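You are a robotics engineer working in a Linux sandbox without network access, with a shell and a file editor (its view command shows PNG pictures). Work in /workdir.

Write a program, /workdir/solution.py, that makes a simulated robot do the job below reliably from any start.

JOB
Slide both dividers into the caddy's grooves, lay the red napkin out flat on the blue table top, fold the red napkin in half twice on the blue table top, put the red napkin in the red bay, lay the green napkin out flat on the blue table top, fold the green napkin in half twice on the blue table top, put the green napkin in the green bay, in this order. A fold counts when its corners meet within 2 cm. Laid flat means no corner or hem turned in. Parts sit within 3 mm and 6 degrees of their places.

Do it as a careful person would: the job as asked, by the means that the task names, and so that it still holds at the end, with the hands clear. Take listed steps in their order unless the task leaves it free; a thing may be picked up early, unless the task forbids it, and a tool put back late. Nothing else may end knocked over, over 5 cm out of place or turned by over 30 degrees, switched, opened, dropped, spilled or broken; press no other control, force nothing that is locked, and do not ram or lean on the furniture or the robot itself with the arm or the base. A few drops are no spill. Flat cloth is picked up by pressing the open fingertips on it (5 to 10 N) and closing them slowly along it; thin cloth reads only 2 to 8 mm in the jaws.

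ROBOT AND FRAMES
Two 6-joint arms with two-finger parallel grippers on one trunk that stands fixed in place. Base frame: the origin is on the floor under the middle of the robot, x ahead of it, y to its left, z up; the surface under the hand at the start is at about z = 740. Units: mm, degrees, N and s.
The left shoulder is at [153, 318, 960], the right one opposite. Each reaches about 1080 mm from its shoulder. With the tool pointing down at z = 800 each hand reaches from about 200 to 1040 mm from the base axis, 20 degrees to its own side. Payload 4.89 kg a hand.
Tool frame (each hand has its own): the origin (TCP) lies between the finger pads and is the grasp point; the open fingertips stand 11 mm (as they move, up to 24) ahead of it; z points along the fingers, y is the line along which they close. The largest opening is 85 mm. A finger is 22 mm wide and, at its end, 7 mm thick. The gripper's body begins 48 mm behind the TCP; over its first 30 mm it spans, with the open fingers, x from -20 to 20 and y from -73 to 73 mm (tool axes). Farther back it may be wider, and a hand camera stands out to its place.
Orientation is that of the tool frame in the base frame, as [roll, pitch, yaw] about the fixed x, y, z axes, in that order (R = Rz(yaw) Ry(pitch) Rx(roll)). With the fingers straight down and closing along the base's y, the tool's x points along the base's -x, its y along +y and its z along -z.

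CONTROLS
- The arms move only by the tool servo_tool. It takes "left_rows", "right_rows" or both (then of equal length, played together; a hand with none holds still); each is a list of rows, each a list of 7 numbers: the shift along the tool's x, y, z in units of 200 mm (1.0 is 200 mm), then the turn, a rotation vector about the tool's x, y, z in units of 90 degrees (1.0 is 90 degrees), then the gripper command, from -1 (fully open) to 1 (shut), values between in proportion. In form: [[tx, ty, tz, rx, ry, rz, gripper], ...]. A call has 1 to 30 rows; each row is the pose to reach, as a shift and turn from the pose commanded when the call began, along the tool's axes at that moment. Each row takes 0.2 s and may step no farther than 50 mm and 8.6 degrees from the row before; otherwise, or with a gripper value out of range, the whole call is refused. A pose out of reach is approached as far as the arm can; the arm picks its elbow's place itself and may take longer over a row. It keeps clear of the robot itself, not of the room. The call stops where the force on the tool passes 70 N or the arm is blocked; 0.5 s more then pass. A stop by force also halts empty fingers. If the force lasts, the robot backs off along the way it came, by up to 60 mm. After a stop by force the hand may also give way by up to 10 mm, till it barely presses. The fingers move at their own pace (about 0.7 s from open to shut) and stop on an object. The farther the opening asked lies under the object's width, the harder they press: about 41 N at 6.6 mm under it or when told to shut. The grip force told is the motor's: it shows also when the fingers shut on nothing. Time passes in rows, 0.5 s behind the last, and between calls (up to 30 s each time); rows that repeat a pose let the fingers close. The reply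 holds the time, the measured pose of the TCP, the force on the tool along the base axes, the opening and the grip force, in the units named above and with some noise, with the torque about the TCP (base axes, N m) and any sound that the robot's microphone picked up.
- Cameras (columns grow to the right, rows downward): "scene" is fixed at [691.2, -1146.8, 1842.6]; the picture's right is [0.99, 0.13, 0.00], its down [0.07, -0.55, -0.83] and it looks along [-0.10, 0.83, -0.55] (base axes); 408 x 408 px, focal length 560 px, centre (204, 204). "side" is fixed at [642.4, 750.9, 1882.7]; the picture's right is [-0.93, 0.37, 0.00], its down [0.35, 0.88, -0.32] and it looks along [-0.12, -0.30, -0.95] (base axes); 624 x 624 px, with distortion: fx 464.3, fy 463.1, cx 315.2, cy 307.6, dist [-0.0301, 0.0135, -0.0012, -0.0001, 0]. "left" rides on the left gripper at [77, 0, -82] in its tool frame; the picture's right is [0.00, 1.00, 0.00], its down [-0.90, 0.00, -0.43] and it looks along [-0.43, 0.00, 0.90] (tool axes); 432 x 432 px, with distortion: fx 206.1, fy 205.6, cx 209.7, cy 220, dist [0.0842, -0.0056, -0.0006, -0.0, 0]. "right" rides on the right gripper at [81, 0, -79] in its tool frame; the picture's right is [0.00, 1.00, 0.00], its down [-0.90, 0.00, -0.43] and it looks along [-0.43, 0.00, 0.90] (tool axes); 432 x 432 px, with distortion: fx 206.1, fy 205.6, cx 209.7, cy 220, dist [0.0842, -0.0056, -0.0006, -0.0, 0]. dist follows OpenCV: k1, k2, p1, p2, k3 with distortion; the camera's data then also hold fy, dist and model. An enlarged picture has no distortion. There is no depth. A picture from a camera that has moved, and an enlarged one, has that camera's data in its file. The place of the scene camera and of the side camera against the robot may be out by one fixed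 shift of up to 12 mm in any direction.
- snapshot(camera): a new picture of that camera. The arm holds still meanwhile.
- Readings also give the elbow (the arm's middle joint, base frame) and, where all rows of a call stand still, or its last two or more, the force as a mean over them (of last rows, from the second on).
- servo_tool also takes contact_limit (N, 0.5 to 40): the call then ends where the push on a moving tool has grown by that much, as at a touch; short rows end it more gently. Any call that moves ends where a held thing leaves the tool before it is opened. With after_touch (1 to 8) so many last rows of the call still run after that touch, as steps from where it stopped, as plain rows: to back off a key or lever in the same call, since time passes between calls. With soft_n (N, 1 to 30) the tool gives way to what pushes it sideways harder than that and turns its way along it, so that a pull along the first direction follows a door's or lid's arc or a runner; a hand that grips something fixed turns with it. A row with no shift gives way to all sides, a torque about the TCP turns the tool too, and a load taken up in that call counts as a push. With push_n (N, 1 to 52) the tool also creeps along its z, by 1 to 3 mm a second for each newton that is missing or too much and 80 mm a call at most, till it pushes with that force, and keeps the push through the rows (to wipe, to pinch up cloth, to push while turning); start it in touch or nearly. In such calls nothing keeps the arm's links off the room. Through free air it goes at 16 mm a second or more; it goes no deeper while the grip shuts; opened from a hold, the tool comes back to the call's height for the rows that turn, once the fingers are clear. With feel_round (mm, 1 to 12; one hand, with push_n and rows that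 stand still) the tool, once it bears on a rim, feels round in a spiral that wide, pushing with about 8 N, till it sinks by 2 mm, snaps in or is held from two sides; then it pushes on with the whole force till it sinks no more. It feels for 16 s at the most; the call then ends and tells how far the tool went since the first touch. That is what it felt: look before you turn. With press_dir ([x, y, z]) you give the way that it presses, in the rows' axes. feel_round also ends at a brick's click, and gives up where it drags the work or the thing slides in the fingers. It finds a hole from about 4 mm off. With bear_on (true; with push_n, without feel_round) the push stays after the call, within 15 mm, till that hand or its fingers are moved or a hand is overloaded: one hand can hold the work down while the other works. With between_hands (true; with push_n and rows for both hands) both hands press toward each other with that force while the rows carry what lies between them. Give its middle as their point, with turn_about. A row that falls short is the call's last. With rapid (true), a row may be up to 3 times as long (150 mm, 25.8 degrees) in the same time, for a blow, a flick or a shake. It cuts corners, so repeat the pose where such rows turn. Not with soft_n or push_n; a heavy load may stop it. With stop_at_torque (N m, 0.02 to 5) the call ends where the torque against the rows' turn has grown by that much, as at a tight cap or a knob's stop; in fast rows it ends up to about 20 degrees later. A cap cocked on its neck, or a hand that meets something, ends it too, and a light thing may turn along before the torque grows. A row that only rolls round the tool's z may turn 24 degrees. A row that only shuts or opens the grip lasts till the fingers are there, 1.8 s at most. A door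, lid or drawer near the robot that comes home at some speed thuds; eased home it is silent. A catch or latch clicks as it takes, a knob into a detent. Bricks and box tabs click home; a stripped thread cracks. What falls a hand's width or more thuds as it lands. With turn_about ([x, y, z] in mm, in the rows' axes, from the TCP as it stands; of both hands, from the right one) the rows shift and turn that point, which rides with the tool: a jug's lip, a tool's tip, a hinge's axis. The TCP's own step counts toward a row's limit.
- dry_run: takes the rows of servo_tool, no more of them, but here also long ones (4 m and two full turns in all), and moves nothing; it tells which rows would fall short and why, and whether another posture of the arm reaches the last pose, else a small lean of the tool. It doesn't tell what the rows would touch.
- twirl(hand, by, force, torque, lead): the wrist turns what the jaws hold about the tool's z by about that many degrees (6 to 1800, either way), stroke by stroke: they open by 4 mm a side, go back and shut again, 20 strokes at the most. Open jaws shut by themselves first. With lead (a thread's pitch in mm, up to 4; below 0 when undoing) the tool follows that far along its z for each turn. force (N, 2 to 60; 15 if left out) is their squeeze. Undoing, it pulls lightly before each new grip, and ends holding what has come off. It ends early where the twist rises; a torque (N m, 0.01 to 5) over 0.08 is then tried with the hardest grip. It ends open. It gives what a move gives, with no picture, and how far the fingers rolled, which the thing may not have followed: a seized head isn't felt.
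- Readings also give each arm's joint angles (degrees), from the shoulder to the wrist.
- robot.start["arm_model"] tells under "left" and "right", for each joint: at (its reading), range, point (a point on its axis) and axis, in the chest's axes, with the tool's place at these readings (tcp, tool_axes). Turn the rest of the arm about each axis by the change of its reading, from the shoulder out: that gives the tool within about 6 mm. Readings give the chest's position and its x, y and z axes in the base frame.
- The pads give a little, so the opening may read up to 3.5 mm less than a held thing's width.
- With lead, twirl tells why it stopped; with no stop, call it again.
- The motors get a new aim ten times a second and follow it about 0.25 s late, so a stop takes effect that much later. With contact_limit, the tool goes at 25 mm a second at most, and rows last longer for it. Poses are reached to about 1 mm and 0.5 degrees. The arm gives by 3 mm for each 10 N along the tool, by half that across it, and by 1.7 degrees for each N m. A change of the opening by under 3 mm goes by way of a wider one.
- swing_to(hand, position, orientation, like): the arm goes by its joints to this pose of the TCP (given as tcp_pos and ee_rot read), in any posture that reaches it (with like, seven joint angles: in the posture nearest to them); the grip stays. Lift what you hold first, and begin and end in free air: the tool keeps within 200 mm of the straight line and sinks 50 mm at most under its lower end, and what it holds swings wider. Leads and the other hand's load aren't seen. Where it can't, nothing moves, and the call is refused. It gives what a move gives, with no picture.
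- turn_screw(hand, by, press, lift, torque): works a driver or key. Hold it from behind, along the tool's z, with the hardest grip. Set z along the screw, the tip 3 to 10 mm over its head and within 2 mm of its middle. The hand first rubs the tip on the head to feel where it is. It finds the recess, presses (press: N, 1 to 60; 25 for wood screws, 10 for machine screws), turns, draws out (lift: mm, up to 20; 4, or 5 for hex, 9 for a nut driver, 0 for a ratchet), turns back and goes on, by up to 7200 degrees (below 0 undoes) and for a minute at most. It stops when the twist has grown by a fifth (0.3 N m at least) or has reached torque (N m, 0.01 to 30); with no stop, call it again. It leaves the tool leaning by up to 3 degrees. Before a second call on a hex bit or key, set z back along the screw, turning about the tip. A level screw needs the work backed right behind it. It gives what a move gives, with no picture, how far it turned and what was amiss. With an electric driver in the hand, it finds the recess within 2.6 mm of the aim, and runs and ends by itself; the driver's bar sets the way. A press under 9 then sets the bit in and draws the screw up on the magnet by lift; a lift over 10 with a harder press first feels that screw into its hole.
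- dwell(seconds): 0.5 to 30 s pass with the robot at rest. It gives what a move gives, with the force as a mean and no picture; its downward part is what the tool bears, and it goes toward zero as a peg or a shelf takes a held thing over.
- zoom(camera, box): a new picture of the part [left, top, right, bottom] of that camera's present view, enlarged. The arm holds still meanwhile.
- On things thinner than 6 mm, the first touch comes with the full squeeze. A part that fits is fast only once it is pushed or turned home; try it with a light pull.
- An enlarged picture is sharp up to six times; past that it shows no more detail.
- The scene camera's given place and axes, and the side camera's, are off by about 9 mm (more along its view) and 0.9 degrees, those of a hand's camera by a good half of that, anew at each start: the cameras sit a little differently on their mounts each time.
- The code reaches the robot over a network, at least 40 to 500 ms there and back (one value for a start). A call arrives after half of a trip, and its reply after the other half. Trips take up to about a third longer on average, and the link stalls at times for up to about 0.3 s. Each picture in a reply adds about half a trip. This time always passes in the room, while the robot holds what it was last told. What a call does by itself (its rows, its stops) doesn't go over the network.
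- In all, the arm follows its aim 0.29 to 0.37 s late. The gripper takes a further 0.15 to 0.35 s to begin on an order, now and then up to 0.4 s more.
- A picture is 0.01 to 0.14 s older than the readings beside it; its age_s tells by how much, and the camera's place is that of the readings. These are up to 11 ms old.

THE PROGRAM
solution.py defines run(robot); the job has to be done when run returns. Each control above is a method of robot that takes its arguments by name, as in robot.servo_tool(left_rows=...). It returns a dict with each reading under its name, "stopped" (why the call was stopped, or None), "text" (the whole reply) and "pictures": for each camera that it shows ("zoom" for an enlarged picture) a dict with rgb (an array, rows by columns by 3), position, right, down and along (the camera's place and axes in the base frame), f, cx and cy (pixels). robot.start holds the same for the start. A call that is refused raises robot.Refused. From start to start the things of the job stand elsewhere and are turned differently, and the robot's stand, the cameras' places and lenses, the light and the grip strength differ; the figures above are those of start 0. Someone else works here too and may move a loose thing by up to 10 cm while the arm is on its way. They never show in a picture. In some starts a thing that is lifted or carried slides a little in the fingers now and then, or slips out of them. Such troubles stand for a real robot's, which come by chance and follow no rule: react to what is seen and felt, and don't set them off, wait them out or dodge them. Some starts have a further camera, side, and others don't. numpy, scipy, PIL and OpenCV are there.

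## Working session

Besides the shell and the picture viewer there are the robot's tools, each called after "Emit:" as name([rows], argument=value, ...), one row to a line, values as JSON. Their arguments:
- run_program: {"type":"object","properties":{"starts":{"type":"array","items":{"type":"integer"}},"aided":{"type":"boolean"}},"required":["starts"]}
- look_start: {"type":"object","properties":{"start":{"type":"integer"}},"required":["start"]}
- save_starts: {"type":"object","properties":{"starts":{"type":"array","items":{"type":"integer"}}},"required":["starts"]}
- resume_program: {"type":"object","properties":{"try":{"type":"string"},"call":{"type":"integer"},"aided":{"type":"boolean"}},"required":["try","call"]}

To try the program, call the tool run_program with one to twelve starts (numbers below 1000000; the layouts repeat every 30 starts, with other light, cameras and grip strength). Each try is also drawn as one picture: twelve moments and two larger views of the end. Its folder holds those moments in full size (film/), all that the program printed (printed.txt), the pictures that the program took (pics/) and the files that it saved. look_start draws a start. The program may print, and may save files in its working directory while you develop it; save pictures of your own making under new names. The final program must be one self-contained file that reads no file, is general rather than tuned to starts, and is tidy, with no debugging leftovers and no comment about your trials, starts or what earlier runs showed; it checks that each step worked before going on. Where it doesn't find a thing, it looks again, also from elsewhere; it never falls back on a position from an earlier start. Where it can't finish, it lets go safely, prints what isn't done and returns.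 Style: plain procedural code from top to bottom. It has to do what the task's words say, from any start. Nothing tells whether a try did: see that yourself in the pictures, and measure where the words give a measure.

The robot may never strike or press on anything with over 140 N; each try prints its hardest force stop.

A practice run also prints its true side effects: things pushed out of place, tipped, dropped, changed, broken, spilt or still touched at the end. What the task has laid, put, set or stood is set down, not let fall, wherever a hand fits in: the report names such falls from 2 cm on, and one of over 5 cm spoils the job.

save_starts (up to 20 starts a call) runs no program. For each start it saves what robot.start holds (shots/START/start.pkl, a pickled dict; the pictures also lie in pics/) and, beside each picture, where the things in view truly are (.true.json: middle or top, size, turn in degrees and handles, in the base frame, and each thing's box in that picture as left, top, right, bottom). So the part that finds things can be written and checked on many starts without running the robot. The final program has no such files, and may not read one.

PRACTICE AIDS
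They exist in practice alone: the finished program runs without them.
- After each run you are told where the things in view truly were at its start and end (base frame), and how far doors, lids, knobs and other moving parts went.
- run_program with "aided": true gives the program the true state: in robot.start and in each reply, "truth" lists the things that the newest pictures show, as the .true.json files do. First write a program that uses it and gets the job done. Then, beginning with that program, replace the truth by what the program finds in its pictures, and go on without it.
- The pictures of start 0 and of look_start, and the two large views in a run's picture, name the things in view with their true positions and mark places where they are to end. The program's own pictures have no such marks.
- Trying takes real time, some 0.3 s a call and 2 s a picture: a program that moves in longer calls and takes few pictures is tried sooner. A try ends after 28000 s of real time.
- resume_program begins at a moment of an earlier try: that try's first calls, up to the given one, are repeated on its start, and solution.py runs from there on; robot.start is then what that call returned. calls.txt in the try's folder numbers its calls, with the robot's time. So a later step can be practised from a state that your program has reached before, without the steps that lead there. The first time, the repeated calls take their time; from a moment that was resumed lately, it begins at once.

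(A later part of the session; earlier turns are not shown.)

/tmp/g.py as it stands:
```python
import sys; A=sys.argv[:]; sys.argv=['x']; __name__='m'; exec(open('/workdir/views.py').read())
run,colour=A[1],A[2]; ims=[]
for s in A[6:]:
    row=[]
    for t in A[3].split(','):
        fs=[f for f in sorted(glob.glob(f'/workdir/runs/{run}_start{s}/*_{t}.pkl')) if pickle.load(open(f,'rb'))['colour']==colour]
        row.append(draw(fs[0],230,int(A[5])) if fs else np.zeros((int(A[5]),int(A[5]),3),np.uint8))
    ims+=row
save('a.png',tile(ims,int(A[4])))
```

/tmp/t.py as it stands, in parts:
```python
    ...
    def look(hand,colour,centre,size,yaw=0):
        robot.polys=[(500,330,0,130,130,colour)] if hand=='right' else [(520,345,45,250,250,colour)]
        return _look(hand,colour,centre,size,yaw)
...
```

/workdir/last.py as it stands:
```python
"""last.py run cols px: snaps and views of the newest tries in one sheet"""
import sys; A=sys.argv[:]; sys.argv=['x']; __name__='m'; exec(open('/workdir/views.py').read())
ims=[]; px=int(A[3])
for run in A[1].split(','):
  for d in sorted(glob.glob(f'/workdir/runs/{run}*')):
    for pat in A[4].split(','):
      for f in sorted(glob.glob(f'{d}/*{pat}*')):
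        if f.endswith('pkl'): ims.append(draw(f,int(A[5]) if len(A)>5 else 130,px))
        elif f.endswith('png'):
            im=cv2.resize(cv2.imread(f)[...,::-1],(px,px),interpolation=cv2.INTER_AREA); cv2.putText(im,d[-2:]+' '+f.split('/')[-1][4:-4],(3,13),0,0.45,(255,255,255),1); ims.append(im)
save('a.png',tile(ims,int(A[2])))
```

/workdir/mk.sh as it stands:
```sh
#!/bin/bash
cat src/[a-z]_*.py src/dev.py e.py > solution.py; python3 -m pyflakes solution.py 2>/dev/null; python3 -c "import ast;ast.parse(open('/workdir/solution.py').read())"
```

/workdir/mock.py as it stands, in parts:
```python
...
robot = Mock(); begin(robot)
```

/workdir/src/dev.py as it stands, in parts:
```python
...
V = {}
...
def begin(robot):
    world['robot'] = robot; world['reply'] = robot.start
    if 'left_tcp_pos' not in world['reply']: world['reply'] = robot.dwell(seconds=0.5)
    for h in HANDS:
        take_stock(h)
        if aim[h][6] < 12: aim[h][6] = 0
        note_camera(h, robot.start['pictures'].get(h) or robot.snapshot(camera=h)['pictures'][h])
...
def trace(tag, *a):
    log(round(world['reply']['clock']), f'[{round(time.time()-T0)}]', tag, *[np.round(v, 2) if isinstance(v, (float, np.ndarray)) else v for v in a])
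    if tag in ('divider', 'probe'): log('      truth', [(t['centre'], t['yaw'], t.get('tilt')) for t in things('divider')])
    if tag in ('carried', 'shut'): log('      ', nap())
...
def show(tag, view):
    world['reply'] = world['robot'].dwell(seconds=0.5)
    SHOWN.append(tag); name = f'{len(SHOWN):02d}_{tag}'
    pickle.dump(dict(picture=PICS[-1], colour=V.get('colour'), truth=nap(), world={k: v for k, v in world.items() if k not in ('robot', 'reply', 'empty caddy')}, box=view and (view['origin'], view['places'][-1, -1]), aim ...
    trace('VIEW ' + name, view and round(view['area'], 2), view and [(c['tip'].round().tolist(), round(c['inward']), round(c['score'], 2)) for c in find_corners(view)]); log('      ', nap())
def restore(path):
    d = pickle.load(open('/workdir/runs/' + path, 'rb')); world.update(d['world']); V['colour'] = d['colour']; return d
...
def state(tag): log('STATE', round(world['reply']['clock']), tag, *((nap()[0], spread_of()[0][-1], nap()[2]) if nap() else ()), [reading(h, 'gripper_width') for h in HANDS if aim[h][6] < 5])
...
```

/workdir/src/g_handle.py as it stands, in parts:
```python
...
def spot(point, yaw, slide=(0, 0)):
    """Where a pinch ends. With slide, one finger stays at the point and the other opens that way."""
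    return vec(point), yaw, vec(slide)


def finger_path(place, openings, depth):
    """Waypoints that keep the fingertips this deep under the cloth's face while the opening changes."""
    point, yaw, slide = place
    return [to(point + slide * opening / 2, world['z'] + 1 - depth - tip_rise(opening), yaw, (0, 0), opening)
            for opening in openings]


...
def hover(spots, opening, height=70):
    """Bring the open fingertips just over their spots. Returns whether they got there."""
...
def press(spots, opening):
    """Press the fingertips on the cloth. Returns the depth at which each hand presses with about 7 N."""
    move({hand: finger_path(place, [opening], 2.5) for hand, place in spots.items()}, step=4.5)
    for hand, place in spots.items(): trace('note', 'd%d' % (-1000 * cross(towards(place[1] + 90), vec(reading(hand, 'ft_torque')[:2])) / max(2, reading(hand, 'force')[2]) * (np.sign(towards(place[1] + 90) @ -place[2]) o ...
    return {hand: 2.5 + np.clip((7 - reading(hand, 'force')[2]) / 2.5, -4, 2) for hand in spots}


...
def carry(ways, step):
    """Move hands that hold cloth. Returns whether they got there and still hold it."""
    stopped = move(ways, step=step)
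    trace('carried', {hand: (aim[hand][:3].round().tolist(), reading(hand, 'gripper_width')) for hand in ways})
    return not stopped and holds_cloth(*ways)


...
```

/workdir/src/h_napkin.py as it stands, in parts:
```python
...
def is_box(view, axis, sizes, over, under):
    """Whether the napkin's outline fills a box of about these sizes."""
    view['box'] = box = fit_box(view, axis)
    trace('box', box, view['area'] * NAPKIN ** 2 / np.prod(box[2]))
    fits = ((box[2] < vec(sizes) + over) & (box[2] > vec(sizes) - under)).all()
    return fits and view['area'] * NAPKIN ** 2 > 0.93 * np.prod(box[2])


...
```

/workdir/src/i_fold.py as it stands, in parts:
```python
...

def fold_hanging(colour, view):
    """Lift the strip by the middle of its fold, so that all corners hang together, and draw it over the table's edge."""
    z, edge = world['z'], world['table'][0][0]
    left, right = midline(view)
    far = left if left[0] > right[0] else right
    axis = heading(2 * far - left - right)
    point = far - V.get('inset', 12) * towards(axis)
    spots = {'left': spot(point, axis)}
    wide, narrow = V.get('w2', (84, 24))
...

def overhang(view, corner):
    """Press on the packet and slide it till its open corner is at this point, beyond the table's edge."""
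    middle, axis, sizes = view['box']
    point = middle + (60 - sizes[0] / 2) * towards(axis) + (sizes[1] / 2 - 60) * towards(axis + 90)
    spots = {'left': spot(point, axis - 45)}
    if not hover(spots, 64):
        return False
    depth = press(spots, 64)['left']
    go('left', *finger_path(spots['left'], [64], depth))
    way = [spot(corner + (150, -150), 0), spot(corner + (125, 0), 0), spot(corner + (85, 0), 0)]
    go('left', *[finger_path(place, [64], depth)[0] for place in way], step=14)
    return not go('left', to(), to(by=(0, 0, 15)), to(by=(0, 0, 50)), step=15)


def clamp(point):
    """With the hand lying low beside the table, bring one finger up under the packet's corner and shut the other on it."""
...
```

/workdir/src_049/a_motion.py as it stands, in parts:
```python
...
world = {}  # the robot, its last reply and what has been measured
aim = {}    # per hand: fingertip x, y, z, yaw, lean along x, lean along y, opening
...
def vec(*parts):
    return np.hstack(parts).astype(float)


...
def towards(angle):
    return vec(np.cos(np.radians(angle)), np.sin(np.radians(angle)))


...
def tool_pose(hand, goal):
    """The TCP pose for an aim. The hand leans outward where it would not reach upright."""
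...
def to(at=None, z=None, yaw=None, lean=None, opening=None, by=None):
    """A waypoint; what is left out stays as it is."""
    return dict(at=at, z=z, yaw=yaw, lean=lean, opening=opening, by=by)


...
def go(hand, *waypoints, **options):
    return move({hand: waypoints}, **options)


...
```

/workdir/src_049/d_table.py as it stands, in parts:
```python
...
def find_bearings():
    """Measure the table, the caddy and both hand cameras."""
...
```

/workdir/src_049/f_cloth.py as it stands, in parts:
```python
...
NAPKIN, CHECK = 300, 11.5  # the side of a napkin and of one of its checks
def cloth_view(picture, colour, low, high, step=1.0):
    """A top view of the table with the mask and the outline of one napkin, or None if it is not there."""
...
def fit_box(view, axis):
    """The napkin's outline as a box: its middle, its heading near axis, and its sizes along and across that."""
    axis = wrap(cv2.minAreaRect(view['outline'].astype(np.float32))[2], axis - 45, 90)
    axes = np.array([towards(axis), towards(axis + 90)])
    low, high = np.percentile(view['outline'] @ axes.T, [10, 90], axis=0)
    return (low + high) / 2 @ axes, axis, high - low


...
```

```bash
cd /workdir; cat off.py; python3 brief.py 050 | cut -c1-420; python3 /tmp/j.py 047 048 049 050 2>&1 | tail -30; python3 /tmp/g.py 050 green heap,kite,triangle,laid 4 330 48 49 50
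```

```text
import glob, json, sys, cv2, numpy as np
for f in sorted(glob.glob('/workdir/src/[a-z]_*.py')): exec(open(f).read())
def loadpic(f):
    j = json.load(open(f[:-4] + '.json')); j['rgb'] = cv2.imread(f)[..., ::-1].copy(); return camera_data(j)
def zooms(run): return sorted(glob.glob(f'/workdir/runs/{run}/pics/*zoom.png'), key=lambda f: int(f.split('/')[-1].split('_')[0]))
def save(name, im): cv2.imwrite('/workdir/v/' + name, np.clip(im, 0, 255).astype(np.uint8)[..., ::-1] if im.ndim == 3 else np.clip(im, 0, 255).astype(np.uint8))
def tile(ims, cols):
    h, w = max(i.shape[0] for i in ims), max(i.shape[1] for i in ims); out = np.zeros((h * ((len(ims) + cols - 1) // cols), w * cols, 3))
    for k, i in enumerate(ims): out[k // cols * h:, k % cols * w:][:i.shape[0], :i.shape[1]] = i if i.ndim == 3 else i[..., None]
    return out
np.set_printoptions(precision=2, suppress=True, linewidth=170)
#48r 01_heap@138:.33 g62/22 d-2 p2.2 02_kite:.26 L342 [ 58. 140.] d0 p1.8 03_tria:.49 d-9 p1.9 04_laid:.98 c1 c2 c3 c3 09_flat:.98 d-1 d-3 p2.1/1.8 10_stri@295:.54 <9,36> d-5 d13 STOP:force w[2.7, 2.9] 11_pack:.29 <<28>> d-3 STOP:slip PUT d-10 p1.8 
#48g 12_heap@403:.26 g62/22 d-1 p1.8 13_kite:.27 L342 [119. 122.] d-24 p1.9 14_tria:.53 d27 p2.1 15_laid:1.02 c4 c15 18_side:.25 h1.2 I c10 20_side:.26 h1.8 U1.8 c8 22_side:.27 h1.8 U2.0 c18 24_side:.31 h5.0 PUT 
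     25_heap@592:1.02 g62/22 d18 p1.9 26_kite:.38 L320 [0. 0.] g40/40 d-17 p1.2 27_kite:.48 L405 [125. 103.] d-21 p1.9 28_tria:.57 STOP:reach leftthe arm would meet the oth PUT STOP:reach rightthe arm would meet the ot STOP:reach rightthe arm would meet the ot
#49r 01_heap@134:.33 g62/22 d2 p8.2 02_kite:.29 L351 [ 64. 123.] d15 p1.7 03_tria:.53 d26 p1.5 04_laid:1.02 c4 c33 PUT 
     07_heap@246:1.02 g62/22 d9 STOP:force p1.2 d-18 STOP:force p13.0 PUT PUT d-21 p4.1 
#49g 08_heap@316:.26 g62/22 d16 p0.2 d1 p0.2 PUT 
     09_heap@356:.3 g62/22 d11 p1.3 d-12 p3.1 10_kite:.31 L362 [ 37. 114.] d-4 p1.6 11_tria:.62 d6 p2.3 12_laid:.93 c3 c8 15_side:.23 h2.0 I c7 17_side:.31 h2.0 U1.5 c4 d-7 d-25 p0.0/1.9 d19 p1.4 19_laid:.99 c3 c3 c4 c4 24_flat:.99 d0 d15 p1.6/1.9 25_stri@638:.53 <5,23> d-11 d-13 STOP:slip w[3.0, 8.6] w[3.0, 7.5] w[3.0, 6.3] w[3.0, 2.4] 26_pack:.28 <<33>> d-11 27_edge:.26 s3.0 28_bay:None <<31>>
#50r 01_heap@141:.34 g62/22 d19 p1.9 02_kite:.33 L346 [ 96. 105.] d-24 p1.4 03_tria:.54 d-4 p1.8 04_laid:.99 c2 c24 07_side:.27 h0.8 I c14 09_side:.28 h3.2 U2.0 c5 c2 c2 13_flat:1.03 d-15 d7 p2.1/2.1 14_stri@346:.54 <2,10> d3 d11 STOP:slip w[3.3, 4.1] 15_pack:.27 <<21>> d-14 16_edge:.26 s3.6 17_bay:None <<16>> 
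#50g 18_heap@473:.27 g62/22 d6 p0.0 d-15 p1.5 19_kite:.27 L315 [0. 0.] g40/40 d20 p0.1 d29 p0.0 PUT 
     20_heap@576:.38 g40/40 d0 p4.6 21_kite:.3 L338 [0. 0.] g40/40 d-12 p1.6 22_kite:.25 L356 [39. 86.] d-6 p1.6 23_tria:.64 d11 p2.0 24_laid:.92 c4 c4 d-9 d-28 p1.5/2.3 27_laid:1.01 c3 c2 c8 31_side:.28 h7.2 S c3 c14 34_side:.27 h2.8 I c59 d23 d-16 p0.1/0.2 d10 d-32 p0.0/0.0 d22 d-22 p0.0/0.4 PUT
#51r 01_heap@173:.33 g62/22 d6 p1.6 02_kite:.29 L346 [ 75. 140.] d-8 p1.4 03_tria:.5 d32 p1.8 04_laid:1.02 c2 c23 07_side:.24 h0.8 STOP:slip I c19 09_side:.31 h2.2 U1.4 c5 c5 c2 13_flat:1.04 d-7 d-21 p2.1/2.1 14_stri@431:.53 <6,9> d-9 d2 STOP:slip w[3.2, 2.8] 15_pack:.27 <<14>> d-9 16_edge:.25 s3.8 17_bay:None <<19>> 
#51g 18_heap@571:.26 g62/22 d0 p0.0 d2 p0.0 PUT 
     19_heap@621:.3 g62/22 d7 p0.2 d25 p0.1 PUT
#52r 01_heap@136:.33 g62/22 d8 p2.0 02_kite:.28 L344 [ 93. 137.] d-27 p1.8 03_tria:.55 d-16 p1.6 04_laid:1.03 c1 c22 07_side:.23 h0.0 I c16 09_side:.24 h1.0 U2.5 c20 11_side:.29 h5.5 S c19 13_side:.3 h4.0 PUT 
     14_heap@308:1.02 g62/22 d3 p0.0 d-5 STOP:force PUT PUT d-4 p9.0 
#52g 15_heap@369:.26 g62/22 d12 p1.5 16_kite:.27 L316 [102. 105.] d-20 p5.7 17_tria:.45 PUT 
     18_heap@448:.46 g62/22 d-15 p2.1 19_kite:.22 L306 [0. 0.] g40/40 d-2 p6.1 20_kite:.4 L347 [ 99. 186.] d-7 p1.7 21_tria:.35 PUT
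#53r 01_heap@149:.33 g62/22 d2 p1.7 02_kite:.21 L321 [93. 55.] d-7 p1.6 03_tria:.54 d0 p2.3 04_laid:.78 PUT 
     05_heap@271:.78 g62/22 d11 p0.0 d24 STOP:force p14.1 PUT PUT d9 p2.4 
#53g 06_heap@352:.26 g62/22 d3 p0.1 d-21 p1.2 07_kite:.24 L356 [69. 96.] d14 p1.7 08_tria:.48 d-6 p1.8 09_laid:.98 c6 c9 12_side:.26 h1.2 I c6 c1 c15 16_side:.25 h9.0 S c12 18_side:.26 h6.5 S c10 20_side:.28 h9.0 d-10 d-25 p1.4/1.9 21_laid:1.02 c2 c4 c4 c6 26_flat:1.02 d-17 d-14 p2.3/2.0 27_stri@666:.52 <8,10> d-12 d-2 STOP:slip w[5.5, 2.7] 28_pack:.27 <<17>> d-20 STOP:slip
#54r 01_heap@143:.33 g62/22 d0 p2.0 02_kite:.29 L345 [117.  93.] d-6 p1.3 d39 p2.7 03_tria:.51 d-1 p2.2 04_laid:1.03 c1 c15 07_side:.25 h2.0 I c9 09_side:.3 h4.5 U1.5 c17 11_side:.3 h3.8 U2.3 c11 13_side:.36 h8.8 PUT 
     14_heap@351:.89 g62/22 d-3 STOP:force d17 p0.2 PUT PUT d4 p2.3 
#54g 15_heap@420:.26 g62/22 d17 p0.9 d3 p1.9 16_kite:.24 L347 [136.  93.] d-31 p1.5 17_tria:.51 d-13 p1.9 18_laid:.97 c2 c12 21_side:.25 h2.0 I c7 23_side:.25 h2.0 U1.6 c4 c1 c20 27_side:.23 h13.8 S c5 29_flat:.98 d-1 d3 p2.1/1.9 30_stri@668:.52 <1,5> d11 d8 STOP:slip w[3.2, 2.5] 31_pack:.27 <<17>> d-11 32_edge:.25 s3.9 33_bay:None <<24>>
#55r 01_heap@158:.33 g62/22 d17 p1.6 02_kite:.19 L308 [63. 63.] g62/22 d-2 p1.0 d-28 p6.6 03_kite:.18 L329 [27. 62.] d16 p4.0 04_tria:.5 d0 p2.1 05_laid:.96 c2 c4 d6 d-9 p1.4/2.1 08_laid:1.02 c2 c3 c3 c1 13_flat:1.02 d-25 d-1 p1.8/2.1 14_stri@446:.53 <7,7> d9 d7 STOP:slip w[3.3, 2.2] 15_pack:.3 <<35>> d-10 STOP:slip PUT d-8 p1.8 
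#55g 16_heap@560:.26 g62/22 d18 p0.0 d-7 p0.0 PUT 
     17_heap@606:.3 g62/22 d2 p0.7 d6 p1.4 18_kite:.27 L357 [ 89. 125.] d-2 p1.7 19_tria:.54 d3 p1.5 20_laid:1.01 c4 c10 23_side:.28 h2.0 I c6 c5 c6 27_flat:1.01 d11 d-1 p2.1/2.2 28_stri@819:.52 <3,8> d4 d28 STOP:slip w[3.1, 2.3] 29_pack:.27 <<17>> d-6 30_edge:.25
#56r 01_heap@140:.33 g62/22 d-1 p2.1 02_kite:.28 L345 [ 90. 143.] d-32 p1.9 03_tria:.56 d-6 p2.2 04_laid:1.03 c2 c3 c2 c0 09_flat:1.03 d7 d-7 p2.3/2.5 10_stri@309:.53 <3,4> d1 d13 STOP:slip w[11.7, 8.2] STOP:slip w[11.3, 8.2] w[11.4, 2.3] STOP:reach leftthe arm would meet the oth w[11.7, 2.3] w[11.8, 2.3] 11_pack:.32 <<140>> PUT d-1 p3.4 
#56g 12_heap@450:.26 g62/22 d-2 p1.4 13_kite:.31 L358 [ 73. 102.] d-27 p3.2 14_tria:.57 d-7 p2.1 15_laid:.81 c4 c13 18_side:.22 h0.0 I c9 20_side:.21 h0.2 U2.0 c11 22_side:.25 h5.0 S c11 24_side:.27 h2.5 PUT 
     25_heap@631:.88 g62/22 d31 STOP:force p0.0 d32 p0.0 PUT
#57r 01_heap@225:.33 g62/22 d2 p1.9 02_kite:.2 L314 [96. 93.] g62/22 d3 p1.6 03_kite:.22 L338 [55. 58.] d19 p6.7 04_tria:.45 PUT 
     05_heap@352:.48 g22/62 d0 p2.5 06_kite:.05 L228 [0. 0.] g40/40 d-3 p0.9 d24 p1.7 07_kite:.18 L317 [0. 0.] g40/40 d-13 p1.1 STOP:slip PUT PUT d-8 p6.5 
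#57g 08_heap@509:.26 g62/22 d-4 p0.4 d15 p5.4 09_kite:.25 L316 [0. 0.] g40/40 d9 p1.2 STOP:slip PUT 
     10_heap@609:.25 g40/40 d7 p6.6 11_kite:.17 L260 [167.  90.] g62/22 d-20 p0.3 d-17 p1.4 12_kite:.32 L331 [0. 0.] g40/40 d4 p0.9 d23 p1.4 13_kite:.16 L296 [77. 78.] PUT
#58r 01_heap@244:.33 g62/22 d4 p1.9 02_kite:.29 L346 [180.  85.] d-27 p1.6 03_tria:.53 d0 p2.1 04_laid:1.0 c2 c32 PUT 
     07_heap@364:1.0 g62/22 d-14 STOP:force p8.5 d19 p0.0 PUT PUT d15 p10.8 
#58g 08_heap@441:.26 g62/22 d10 p7.4 09_kite:.26 L355 [107.  96.] d3 p1.9 10_tria:.55 d20 p2.0 11_laid:1.02 c5 c11 14_side:.24 h4.8 I c7 c3 c1 18_flat:1.02 d0 d5 p2.0/2.2 19_stri@633:.52 d-1 d0 w[11.1, 2.7] STOP:reach leftthe arm would meet the oth w[11.2, 2.7] w[11.1, 2.7] STOP:reach leftthe arm would meet the oth w[11.2, 2.7] w[11.3, 2.7] 20_pack:.27 d-13 STOP:slip
#59r 01_heap@224:.33 g62/22 d8 p2.7 02_kite:.34 L345 [181. 119.] d-24 p2.0 03_tria:.49 d9 p2.4 04_laid:1.02 c2 c13 07_side:.26 h1.0 I c9 09_side:.27 h1.2 U2.3 c16 11_side:.33 h4.5 U2.0 c28 13_side:.4 h5.0 PUT 
     14_heap@446:1.02 g62/22 d0 p1.8 15_kite:.38 L336 [0. 0.] g40/40 d-21 p1.7 16_kite:.45 L364 [0. 0.] g40/40 d-8 p2.2 17_kite:.4 L334 [0. 0.] PUT PUT d-13 p10.3 
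#59g 18_heap@641:.26 g62/22 d7 p0.2 d3 p4.2 STOP:slip PUT 
     19_heap@697:.28 g40/40 d-13 p4.7 20_kite:.22 L283 [0. 0.] g40/40 STOP:slip d5 p2.0 21_kite:.31 L340 [63. 72.] d10 p3.2 22_tria:.6 d-22 p0.1 d12 p2.1 23_laid:.92 c11 25_side:.27 h1.5 I c11
047_start20 r ((70, 32), (70, 32), (70, 26)) off top -14.5 bot   1.0 drawn top [ 58 -58] bot [ 56 -58] [] dx top  22 bot -15 dy -22  -1
047_start21 r ((84, 30), (60, 22)) off top  -8.3 bot   0.7 drawn top [ 44 -43] bot [ 44 -41] [] dx top  20 bot   3 dy -22  -6
047_start23 g ((76, 26), (76, 26)) off top   0.8 bot  -9.7 drawn top [ 49 -48] bot [ 47 -44] [] dx top   5 bot  26 dy  11   1
048_start24 r (84, 24) off top  -0.7 bot   2.3 drawn top [ 30 -29] bot [ 29 -29] ['w[4.3, 3.0]'] dx top   5 bot  -1 dy  -2   0
048_start25 r (84, 24) off top  -2.7 bot   2.3 drawn top [ 29 -29] bot [ 30 -29] ['w[4.4, 3.0]'] dx top  10 bot   2 dy   5   1
048_start26 r (84, 24) off top   4.3 bot  -0.7 drawn top [ 28 -29] bot [ 27 -29] ['w[3.0, 2.5]'] dx top -26 bot -30 dy   3 -27
048_start27 r (84, 24) off top  18.9 bot  -0.6 drawn top [ 30 -28] bot [ 30 -28] ['w[2.1, 3.4]'] dx top -66 bot  22 dy -105   3
048_start30 r (84, 18) off top  -2.1 bot   2.4 drawn top [ 33 -34] bot [ 32 -34] ['w[3.4, 2.7]'] dx top   8 bot   1 dy   2   3
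048_start31 r (84, 18) off top  -1.0 bot   2.5 drawn top [ 32 -34] bot [ 32 -33] ['w[3.5, 4.4]'] dx top  -3 bot  -4 dy  24  19
048_start32 r (70, 22) off top   0.0 bot  -7.5 drawn top [ 21 -23] bot [ 21 -21] ['w[2.1, 2.2]'] dx top  -7 bot  12 dy  -9  12
048_start33 r (70, 22) off top   1.0 bot   3.5 drawn top [ 22 -22] bot [ 21 -23] ['w[2.7, 2.4]'] dx top -23 bot -35 dy -23 -25
048_start34 r (70, 22) off top  -1.6 bot   2.4 drawn top [ 22 -24] bot [ 22 -24] ['w[2.6, 11.0]'] dx top  -7 bot -26 dy  11  13
048_start35 r (70, 22) off top  -2.5 bot   1.0 drawn top [ 24 -22] bot [ 24 -21] ['w[2.6, 6.2]'] dx top -23 bot -33 dy -11 -11
049_start37 r (84, 24) off top  -7.4 bot  12.6 drawn top [ 30 -31] bot [ 30 -30] ['w[3.4, 3.5]'] dx top  -9 bot -33 dy   8  -3
049_start38 r (84, 24) off top  -0.2 bot   4.3 drawn top [ 31 -29] bot [ 31 -27] ['w[2.2, 2.8]'] dx top -12 bot  -2 dy   3   9
049_start39 r (84, 24) off top  -4.3 bot   7.7 drawn top [ 31 -29] bot [ 31 -31] ['w[3.1, 3.5]'] dx top   7 bot  -2 dy  24  21
049_start40 r (84, 24) off top  -1.4 bot   2.6 drawn top [ 30 -31] bot [ 30 -31] ['w[2.9, 2.2]'] dx top  13 bot   0 dy   6   3
049_start41 r (84, 24) off top  -0.7 bot   3.8 drawn top [ 32 -31] bot [ 31 -31] ['w[3.7, 2.7]'] dx top   4 bot  -2 dy  -3   0
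049_start44 r (84, 24) off top  -2.5 bot   5.0 drawn top [ 30 -31] bot [ 30 -29] ['w[10.6, 2.8]'] dx top   1 bot  -2 dy   1   3
049_start45 r (84, 24) off top  -8.1 bot   3.4 drawn top [ 26 -25] bot [ 23 -24] ['w[2.7, 2.8]'] dx top   1 bot -26 dy   5  11
049_start46 r (84, 24) off top  -4.1 bot   3.4 drawn top [ 31 -30] bot [ 30 -29] ['w[3.3, 2.5]'] dx top  13 bot   1 dy  -9   2
050_start48 r (84, 24) off top   4.1 bot  -5.9 drawn top [ 26 -29] bot [ 28 -28] ['w[2.7, 2.9]'] dx top -14 bot   3 dy -21  10
050_start49 g (84, 24) off top   0.3 bot  -2.7 drawn top [ 32 -32] bot [ 32 -28] ['w[3.0, 8.6]'] dx top -10 bot   4 dy -16  12
050_start50 r (84, 24) off top  -1.5 bot   0.5 drawn top [ 31 -29] bot [ 30 -28] ['w[3.3, 4.1]'] dx top  -8 bot  -1 dy   9  16
050_start51 r (84, 24) off top  -2.0 bot   3.0 drawn top [ 28 -31] bot [ 29 -29] ['w[3.2, 2.8]'] dx top   2 bot   1 dy  -3   4
050_start53 g (84, 24) off top  -5.2 bot   2.8 drawn top [ 31 -31] bot [ 30 -30] ['w[5.5, 2.7]'] dx top  12 bot   0 dy  -1   7
050_start54 g (84, 24) off top  -1.7 bot   0.3 drawn top [ 31 -30] bot [ 32 -30] ['w[3.2, 2.5]'] dx top -11 bot  -7 dy -13  -8
050_start55 r (84, 24) off top  -2.3 bot   4.7 drawn top [ 28 -28] bot [ 27 -25] ['w[3.3, 2.2]'] dx top -10 bot -29 dy -13 -21
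050_start55 g (84, 24) off top  -1.6 bot  -0.6 drawn top [ 31 -29] bot [ 30 -28] ['w[3.1, 2.3]'] dx top  11 bot  -2 dy  -2  -6
050_start56 r (84, 24) off top  -1.9 bot   1.6 drawn top [ 31 -31] bot [ 30 -29] ['w[11.7, 8.2]'] dx top  17 bot -12 dy  25   8
```

View /workdir/v/a.png

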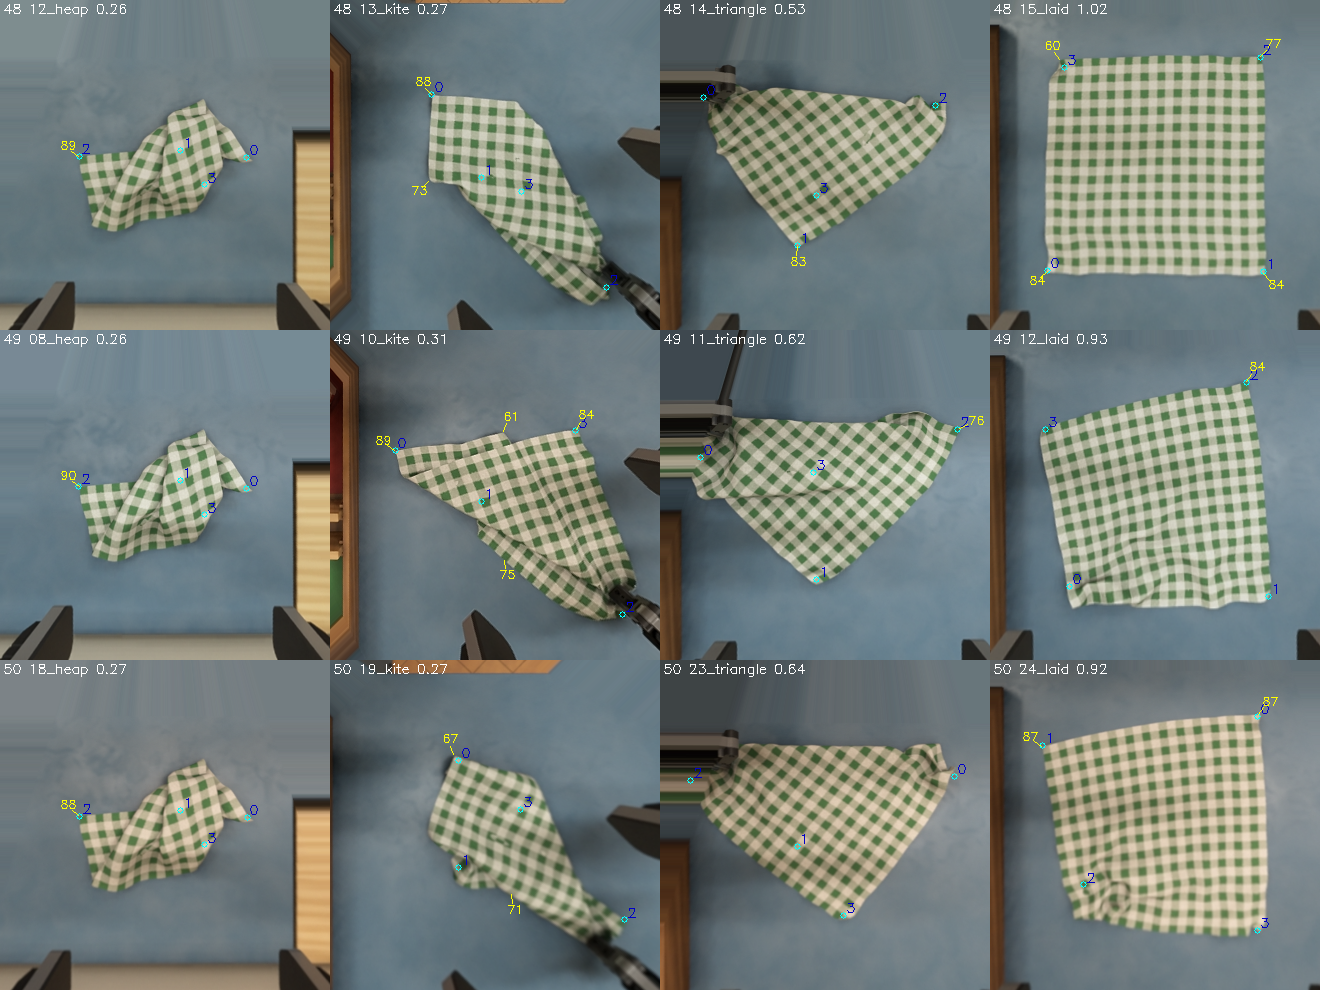

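```bash
cd /workdir; cp -r src src_052; python3 - <<'E'
import re
s=open('src/i_fold.py').read()
a=s.index('def fold_hanging'); b=s.index('def overhang')
new='''def shove(start, way, opening):
    """Press on folded cloth with both fingertips and slide it from one spot through others. Returns whether that went well."""
    if not hover({'left': start}, opening):
        return False
    depth = press({'left': start}, opening)['left']
    go('left', *finger_path(start, [opening], depth))
    stopped = go('left', *[finger_path(place, [opening], depth)[0] for place in way], to(), step=14)
    go('left', to(by=(0, 0, 15)), step=15)
    go('left', to(z=world['z'] + 65))
    return not stopped


def turn_over(colour, view):
    """Slide the strip's end over the table's edge, take it there and lay it on the other end. Returns a view of the packet."""
    z, edge, bite = world['z'], world['table'][0][0], V.get('bite2', 20)
    middle, axis, sizes = view['box']
    goal, turn = vec(edge - 7 - bite + sizes[0] / 2, 690), V.get('turn', 90)
    if not shove(spot(middle, axis - 90), [spot((500, 440), turn), spot(goal + (25, -100), turn), spot(goal + (15, 0), turn), spot(goal, turn)], 84):
        return None
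    view = look('left', colour, goal + (20, 0), 360)
    show('along', view); state('along')
    middle, axis, sizes = fit_box(view, 0)
    far = middle + sizes[0] / 2 * towards(axis)
    point = far - (far[0] - edge + 7) / np.cos(np.radians(axis)) * towards(axis)
    trace('turn', far, point, axis, sizes)
    if not clamp(point):
        return None
    end, lean, height = far - (bite - V.get('beyond', 0)) * towards(axis), V.get('lean2', 35), V.get('drop', 22)
    way = [to(point + part * (end - point), z + rise, 90 + axis * part, (slant, 0))
           for part, rise, slant in ((0.05, 40, 45), (0.2, 85, 25), (0.45, 110, 0), (0.7, 95, -20), (0.9, 55, -lean), (1, height, -lean))]
    for k, waypoint in enumerate(way):
        if not carry({'left': [waypoint]}, 15):
            return None
        state('turn %d' % k)
        if k in (2, 5): scene('turn')
    back = vec(np.sin(np.radians(lean)), 0, np.cos(np.radians(lean)))
    go('left', to(opening=16), to(), to(), to(by=30 * back), step=6)
    go('left', to(by=40 * back))
    view = look('left', colour, far - 75 * towards(axis), 260)
    show('packet', view); state('packet'); scene('packet')
    return view if view and is_box(view, 0, (NAPKIN / 2, NAPKIN / 2), 50, 50) else None


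'''
open('src/i_fold.py','w').write(s[:a]+new+s[b:])
E
cat > e.py <<'E'
def run(robot):
    begin(robot); d=restore('050_start56/10_strip.pkl'); aim.update(d['aim']); view=cloth_view(d['picture'],'red',*d['box']); is_box(view,90,(300,150),25,25)
    state('strip')
    turn_over('red', view)
E
./mk.sh; cat > /tmp/t3.py <<'E'
exec(open('/workdir/mock.py').read())
print(find_bearings(), world['caddy'], world['table'], robot.t)
robot.bars=[]; robot.held=2; colour=V['colour']='red'
scene=lambda *a,**k:None
robot.polys=[(478,367,-2,150,300,colour)]; view=look('left',colour,(480,365),380); print(is_box(view,90,(300,150),25,25))
for V['lean2'] in (35,50):
    robot.polys=[(452,690,1,300,150,colour)]; print(bool(turn_over(colour,view)), robot.t)
E
mkdir -p /tmp/m; cd /tmp/m; python3 /tmp/t3.py; tail -30 /tmp/log.txt | cut -c1-200 | grep -v None
```

```text
True [589.   45.2 746.    0.1] [[331. -88.]
 [880. 848.]] 55.900000000000006
True
False 110.5
False 162.00000000000006
115 [3] note d0
131 [3] VIEW 03_along 0.46 [([604.0, 617.0], 135, 0.93), ([602.0, 768.0], -134, 0.91), ([334.0, 764.0], -46, 0.87), ([334.0, 613.0], 45, 0.75)]
STATE 131 along []
131 [3] turn [602.8 692.3] [324.  688.2] 0.85 [269.1 151. ]
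STATE 140 lifted []
STATE 144 clamped [2]
144 [4] note s2
145 [4] carried {'left': ([337.0, 688.0, 780.0], 2)}
STATE 145 turn 0 [2]
147 [4] carried {'left': ([376.0, 689.0, 825.0], 2)}
STATE 147 turn 1 [2]
149 [4] carried {'left': ([440.0, 690.0, 850.0], 2)}
STATE 149 turn 2 [2]
151 [4] carried {'left': ([505.0, 691.0, 835.0], 2)}
STATE 151 turn 3 [2]
152 [4] carried {'left': ([557.0, 692.0, 795.0], 2)}
STATE 152 turn 4 [2]
154 [4] carried {'left': ([583.0, 692.0, 762.0], 2)}
STATE 154 turn 5 [2]
162 [4] VIEW 04_packet 0.36 [([604.0, 617.0], 136, 0.92), ([602.0, 768.0], -134, 0.92), ([389.0, 614.0], 45, 0.85), ([389.0, 764.0], -45, 0.72)]
STATE 162 packet []
162 [4] box (array([495.8, 690.8]), 0.8802392482757568, array([213.9, 150.7])) 1.01
```

Emit:
resume_program(try="050_start56", call=167, aided=true)

```text
start 56: the program ran to its end; ended at 345 s after 21 calls; force stops 0; side effects: napkin red is still touched; picture: runs/053_start56/film.png
truly, at the start (base frame, mm): divider middle [558.0, 348.0, 766.0], turned -94.0 degrees; divider middle [668.0, 269.0, 766.0], turned -70.0 degrees; red napkin middle [475.0, 701.0, 759.0], its own corners [[462.0, 781.0, 741.0], [390.0, 681.0, 764.0], [434.0, 593.0, 741.0], [567.0, 773.0, 741.0]], 31% lying open; blue table top top [608.0, 380.0, 740.0], turned -90.0 degrees; red bay top [463.0, 45.0, 746.0], turned -90.0 degrees; green napkin middle [695.0, 690.0, 757.0], its own corners [[692.0, 796.0, 759.0], [682.0, 703.0, 741.0], [690.0, 562.0, 741.0], [730.0, 737.0, 741.0]], 25% lying open; green bay top [715.0, 45.0, 746.0], turned -90.0 degrees; table caddy middle [589.0, 45.0, 762.0], turned -90.0 degrees
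truly, at the end (base frame, mm): divider middle [568.0, 45.0, 772.0], turned -90.0 degrees; divider middle [611.0, 45.0, 772.0], turned -90.0 degrees; red napkin middle [447.0, 687.0, 743.0], its own corners [[596.0, 615.0, 741.0], [296.0, 623.0, 742.0], [294.0, 622.0, 751.0], [593.0, 614.0, 741.0]], 50% lying open; blue table top top [608.0, 380.0, 740.0], turned -90.0 degrees; red bay top [463.0, 45.0, 746.0], turned -90.0 degrees; green napkin middle [695.0, 690.0, 757.0], its own corners [[692.0, 796.0, 759.0], [682.0, 703.0, 741.0], [690.0, 562.0, 741.0], [730.0, 737.0, 741.0]], 25% lying open; green bay top [715.0, 45.0, 746.0], turned -90.0 degrees
```

```bash
cd /workdir; cut -c1-220 runs/053_start56/log.txt; python3 last.py 053 3 420 snap,along 200
```

```text
309 [1] box (array([462.3, 364.6]), 90.44569253921509, array([308.2, 156.1])) 1.0
STATE 309 strip [[389, 214, 741], [388, 513, 741], [387, 517, 741], [388, 217, 742]] 303.0 747.0 []
316 [7] note d0
   STOP 326.6 stopped in row 1 (left hand): the held thing left the tool; the commanded pose is now the measured one | 
332 [35] VIEW 01_along 0.49 [([597.0, 614.0], 137, 0.89), ([602.0, 766.0], -135, 0.87), ([321.0, 771.0], -48, 0.84), ([321.0, 615.0], 44, 0.79)]
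       ([[596, 615, 741], [306, 620, 727], [304, 619, 724], [593, 614, 741]], 0.5, 748.0)
STATE 332 along [[596, 615, 741], [306, 620, 727], [304, 619, 724], [593, 614, 741]] 293.0 748.0 []
332 [35] turn [600.8 685.8] [312.  691.4] -1.11 [279.7 156.1]
STATE 341 lifted [[596, 615, 741], [301, 621, 731], [297, 621, 731], [593, 614, 741]] 299.0 750.0 []
STATE 344 clamped [[596, 615, 741], [298, 621, 734], [293, 620, 736], [593, 614, 741]] 303.0 752.0 [3.0]
344 [52] note s3.0
   STOP 345.4 out of reach | left hand out of reach, approached as far as the arm can: row 2 (row 2: the arm would meet the robot's body; short by 11.0 mm and 4.0 degrees)
345 [55] carried {'left': ([318.0, 690.0, 756.0], 2.0)}
       ([[596, 615, 741], [296, 623, 742], [294, 622, 751], [593, 614, 741]], 0.5, 770.0)
```

View /workdir/v/a.png

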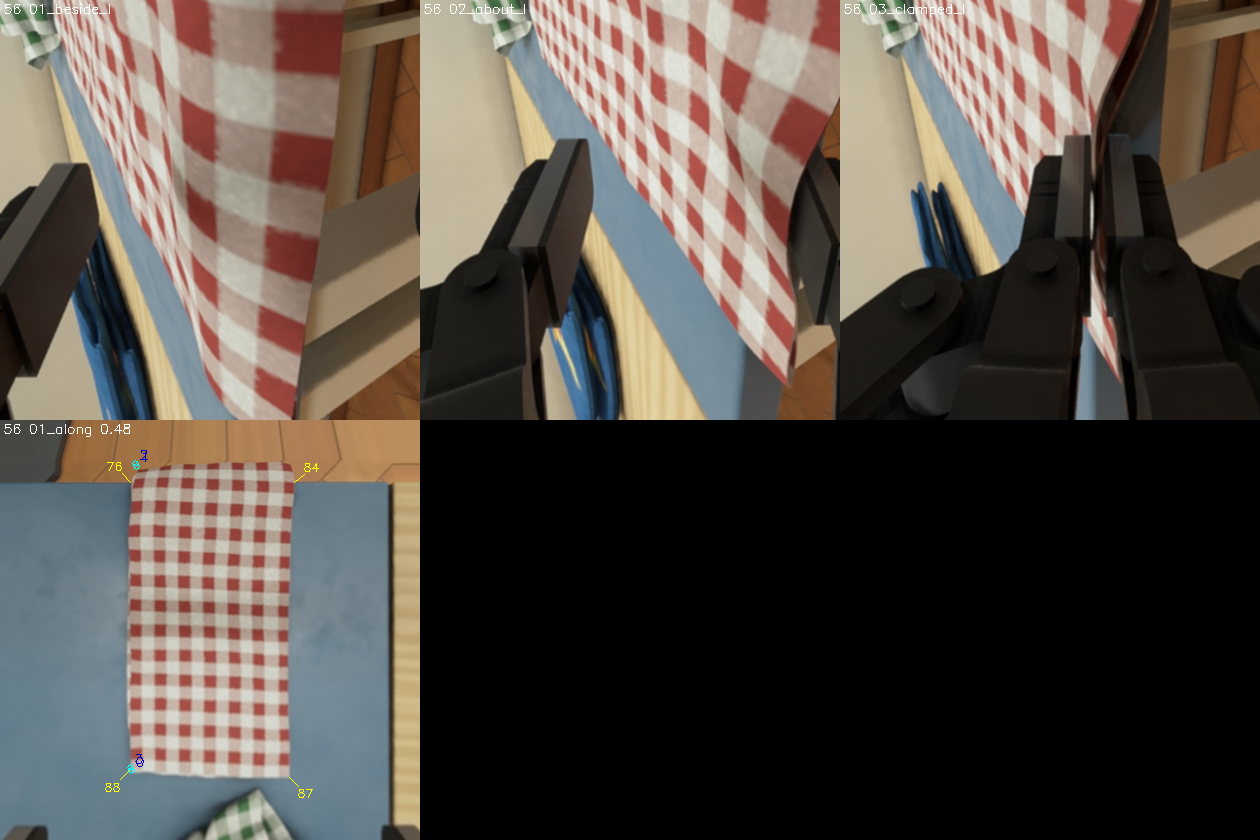

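```bash
cd /workdir; cat runs/053_start56/calls.txt | tail -24 | cut -c1-200; cat kin.py
```

```text
165 307.8 s servo_tool
166 307.9 s zoom
167 309.0 s dwell
168 309.1 s snapshot
169 309.2 s snapshot
170 311.4 s servo_tool
171 312.3 s servo_tool
172 313.4 s servo_tool
173 315.5 s servo_tool
174 317.2 s servo_tool
175 323.9 s servo_tool
176 325.5 s servo_tool
177 326.6 s servo_tool
178 327.8 s servo_tool
179 331.1 s servo_tool
180 331.2 s zoom
181 332.3 s dwell
182 338.5 s servo_tool
183 338.6 s zoom
184 341.4 s servo_tool
185 341.4 s zoom
186 344.2 s servo_tool
187 344.3 s zoom
188 345.4 s servo_tool
import numpy as np, pickle
from scipy.spatial.transform import Rotation as Rot
from scipy.optimize import least_squares
M=pickle.load(open('/workdir/shots/0/start.pkl','rb'))['arm_model']
def fk(h,q):
    m=M[h]; R=np.eye(3); t=np.zeros(3); pts=[]
    for i in range(7):
        p=np.array(m['point'][i]); pts.append(R@p+t+[0,0,960])
        Q=Rot.from_rotvec(np.array(m['axis'][i])*np.radians(q[i]-m['at'][i])).as_matrix()
        t=t+R@(p-Q@p); R=R@Q
    return R@m['tcp']+t+[0,0,960], R@np.array(m['tool_axes']).T, np.array(pts)
def ik(h,p,R,q0=None):
    m=M[h]; idx=[0,1,3,4,5,6]; q=np.array(m['at'] if q0 is None else q0,float)
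    lo,hi=np.array(m['range'])[idx].T; lo[-1]=-400; hi[-1]=400
    def f(x):
        q[idx]=x; a,B,_=fk(h,q); return np.r_[a-p,Rot.from_matrix(B.T@R).as_rotvec()*300]
    s=least_squares(f,q[idx].copy(),bounds=(lo,hi)); q[idx]=s.x
    return q.copy(),np.linalg.norm(s.fun),fk(h,q)[2]
```

```bash
cd /workdir; cat > /tmp/k.py <<'E'
exec(open('/workdir/off.py').read()); import kin
np.set_printoptions(precision=0,suppress=True)
q=None
for g in [(312,690,741,90,60,0,0),(312,700,741,90,65,0,0),(318,690,756,90,54,0,0),(326,690,780,90,45,0,0),(339,700,837,90,58,0,0),(372,700,875,90,42,0,0),(417,700,905,90,25,0,0),(262,700,890,90,0,0,0),(262,700,820,90,60,0,0),(326,720,780,90,45,0,0),(326,740,780,90,45,0,0),(326,690,780,90,58,0,0),(366,690,825,90,45,0,0),(366,690,825,90,25,0,0),(366,740,825,90,25,0,0),(430,690,850,90,0,0,0)]:
    P,A=tool_pose('left',vec(g)); q,e,pts=kin.ik('left',P,A,q); print(g,round(e),q,*pts[[3,4,5,6]])
print(pts)
E
python3 /tmp/k.py
```

```text
(312, 690, 741, 90, 60, 0, 0) 0 [-115.   33.    0.  158.  155.   38.  -43.] [ -31.  630. 1318.] [  1. 563. 933.] [116. 617. 933.] [168. 690. 824.]
(312, 700, 741, 90, 65, 0, 0) 0 [-116.   35.    0.  155.  147.   36.  -50.] [ -42.  642. 1308.] [-11. 579. 922.] [103. 635. 922.] [161. 700. 811.]
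(318, 690, 756, 90, 54, 0, 0) 0 [-110.   25.    0.  160.  159.   41.  -32.] [   5.  588. 1347.] [ 15. 561. 956.] [134. 605. 956.] [184. 690. 854.]
(326, 690, 780, 90, 45, 0, 0) 0 [-102.   12.    0.  159.  159.   46.  -17.] [  48.  506. 1376.] [ 35. 567. 989.] [159. 594. 989.] [209. 690. 897.]
(339, 700, 837, 90, 58, 0, 0) 0 [-107.    2.    0.  156.  133.   36.  -30.] [  62.  437. 1385.] [  19.  576. 1021.] [ 140.  614. 1021.] [198. 700. 925.]
(372, 700, 875, 90, 42, 0, 0) 0 [-90.  -9.   0. 150. 142.  48.  -0.] [  67.  357. 1380.] [  67.  600. 1073.] [ 194.  600. 1073.] [261. 700. 998.]
(417, 700, 905, 90, 25, 0, 0) 0 [-70.  -7.   0. 137. 139.  67.  22.] [  48.  368. 1382.] [ 151.  651. 1130.] [ 271.  607. 1130.] [ 347.  700. 1056.]
(262, 700, 890, 90, 0, 0, 0) 0 [-77. -15.   0. 138. 123.  90.  13.] [  42.  311. 1371.] [ 116.  631. 1156.] [ 240.  602. 1156.] [ 262.  700. 1056.]
(262, 700, 820, 90, 60, 0, 0) 0 [-124.    3.    0.  154.  113.   44.  -54.] [  52.  444. 1384.] [ -33.  569. 1023.] [  72.  641. 1023.] [118. 700. 903.]
(326, 720, 780, 90, 45, 0, 0) 0 [-101.   14.    0.  154.  158.   46.  -15.] [  47.  525. 1372.] [ 32. 599. 987.] [157. 624. 987.] [209. 720. 897.]
(326, 740, 780, 90, 45, 0, 0) 0 [-100.   16.    0.  151.  157.   46.  -14.] [  46.  537. 1369.] [ 31. 620. 986.] [156. 643. 986.] [209. 740. 897.]
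(326, 690, 780, 90, 58, 0, 0) 0 [-111.   19.    0.  159.  148.   38.  -36.] [  18.  550. 1362.] [ 13. 564. 971.] [131. 609. 971.] [185. 690. 868.]
(366, 690, 825, 90, 45, 0, 0) 0 [-93.   3.   0. 156. 155.  45.  -5.] [  66.  441. 1385.] [  57.  583. 1019.] [ 184.  590. 1019.] [249. 690. 942.]
(366, 690, 825, 90, 25, 0, 0) 0 [-78.  -1.   0. 148. 152.  66.  13.] [  65.  409. 1385.] [ 109.  619. 1057.] [ 233.  592. 1057.] [296. 690. 976.]
(366, 740, 825, 90, 25, 0, 0) 0 [-80.   4.   0. 142. 151.  65.  11.] [  72.  450. 1384.] [ 111.  664. 1058.] [ 236.  642. 1058.] [296. 740. 976.]
(430, 690, 850, 90, 0, 0, 0) 0 [-53.   7.   0. 126. 133.  90.  37.] [  96.  456. 1382.] [ 268.  686. 1116.] [ 370.  610. 1116.] [ 430.  690. 1016.]
[[  60.  420.  960.]
 [ 170.  337.  960.]
 [ 170.  337.  960.]
 [  96.  456. 1382.]
 [ 268.  686. 1116.]
 [ 370.  610. 1116.]
 [ 430.  690. 1016.]]
```

```bash
cd /workdir; python3 - <<'E'
s=open('src/i_fold.py').read()
s=s.replace("sizes[0] / 2, 690)","sizes[0] / 2, 735)").replace("[spot((500, 440), turn), spot(goal + (25, -100), turn), spot(goal + (15, 0), turn), spot(goal, turn)]","[spot((480, 430), turn), spot(goal + (10, -170), turn), spot(goal + (10, 0), turn), spot(goal, turn)]")
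s=s.replace("((0.05, 40, 45), (0.2, 85, 25), (0.45, 110, 0)","((0.06, 45, 55), (0.2, 85, 35), (0.45, 110, 5)")
open('src/i_fold.py','w').write(s)
E
./mk.sh; cd /tmp/m; python3 /tmp/t3.py
```

```text
True [589.   45.2 746.    0.1] [[331. -88.]
 [880. 848.]] 55.900000000000006
True
False 111.3
False 163.60000000000005
```

Emit:
resume_program(try="050_start56", call=167, aided=true)

```text
start 56: the program ran to its end; ended at 364 s after 39 calls; force stops 0; side effects: none; picture: runs/054_start56/film.png
truly, at the start (base frame, mm): divider middle [558.0, 348.0, 766.0], turned -94.0 degrees; divider middle [668.0, 269.0, 766.0], turned -70.0 degrees; red napkin middle [475.0, 701.0, 759.0], its own corners [[462.0, 781.0, 741.0], [390.0, 681.0, 764.0], [434.0, 593.0, 741.0], [567.0, 773.0, 741.0]], 31% lying open; blue table top top [608.0, 380.0, 740.0], turned -90.0 degrees; red bay top [463.0, 45.0, 746.0], turned -90.0 degrees; green napkin middle [695.0, 690.0, 757.0], its own corners [[692.0, 796.0, 759.0], [682.0, 703.0, 741.0], [690.0, 562.0, 741.0], [730.0, 737.0, 741.0]], 25% lying open; green bay top [715.0, 45.0, 746.0], turned -90.0 degrees; table caddy middle [589.0, 45.0, 762.0], turned -90.0 degrees
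truly, at the end (base frame, mm): divider middle [568.0, 45.0, 772.0], turned -90.0 degrees; divider middle [611.0, 45.0, 772.0], turned -90.0 degrees; red napkin middle [529.0, 731.0, 744.0], its own corners [[595.0, 660.0, 741.0], [593.0, 665.0, 744.0], [608.0, 667.0, 744.0], [593.0, 659.0, 741.0]], 26% lying open; blue table top top [608.0, 380.0, 740.0], turned -90.0 degrees; red bay top [463.0, 45.0, 746.0], turned -90.0 degrees; green napkin middle [695.0, 690.0, 757.0], its own corners [[693.0, 796.0, 759.0], [682.0, 703.0, 741.0], [690.0, 562.0, 741.0], [730.0, 737.0, 741.0]], 25% lying open; green bay top [715.0, 45.0, 746.0], turned -90.0 degrees; folded blue t-shirt middle [599.0, 1036.0, 771.0], turned -89.0 degrees; folded blue t-shirt middle [591.0, 1039.0, 750.0], turned -91.0 degrees
```

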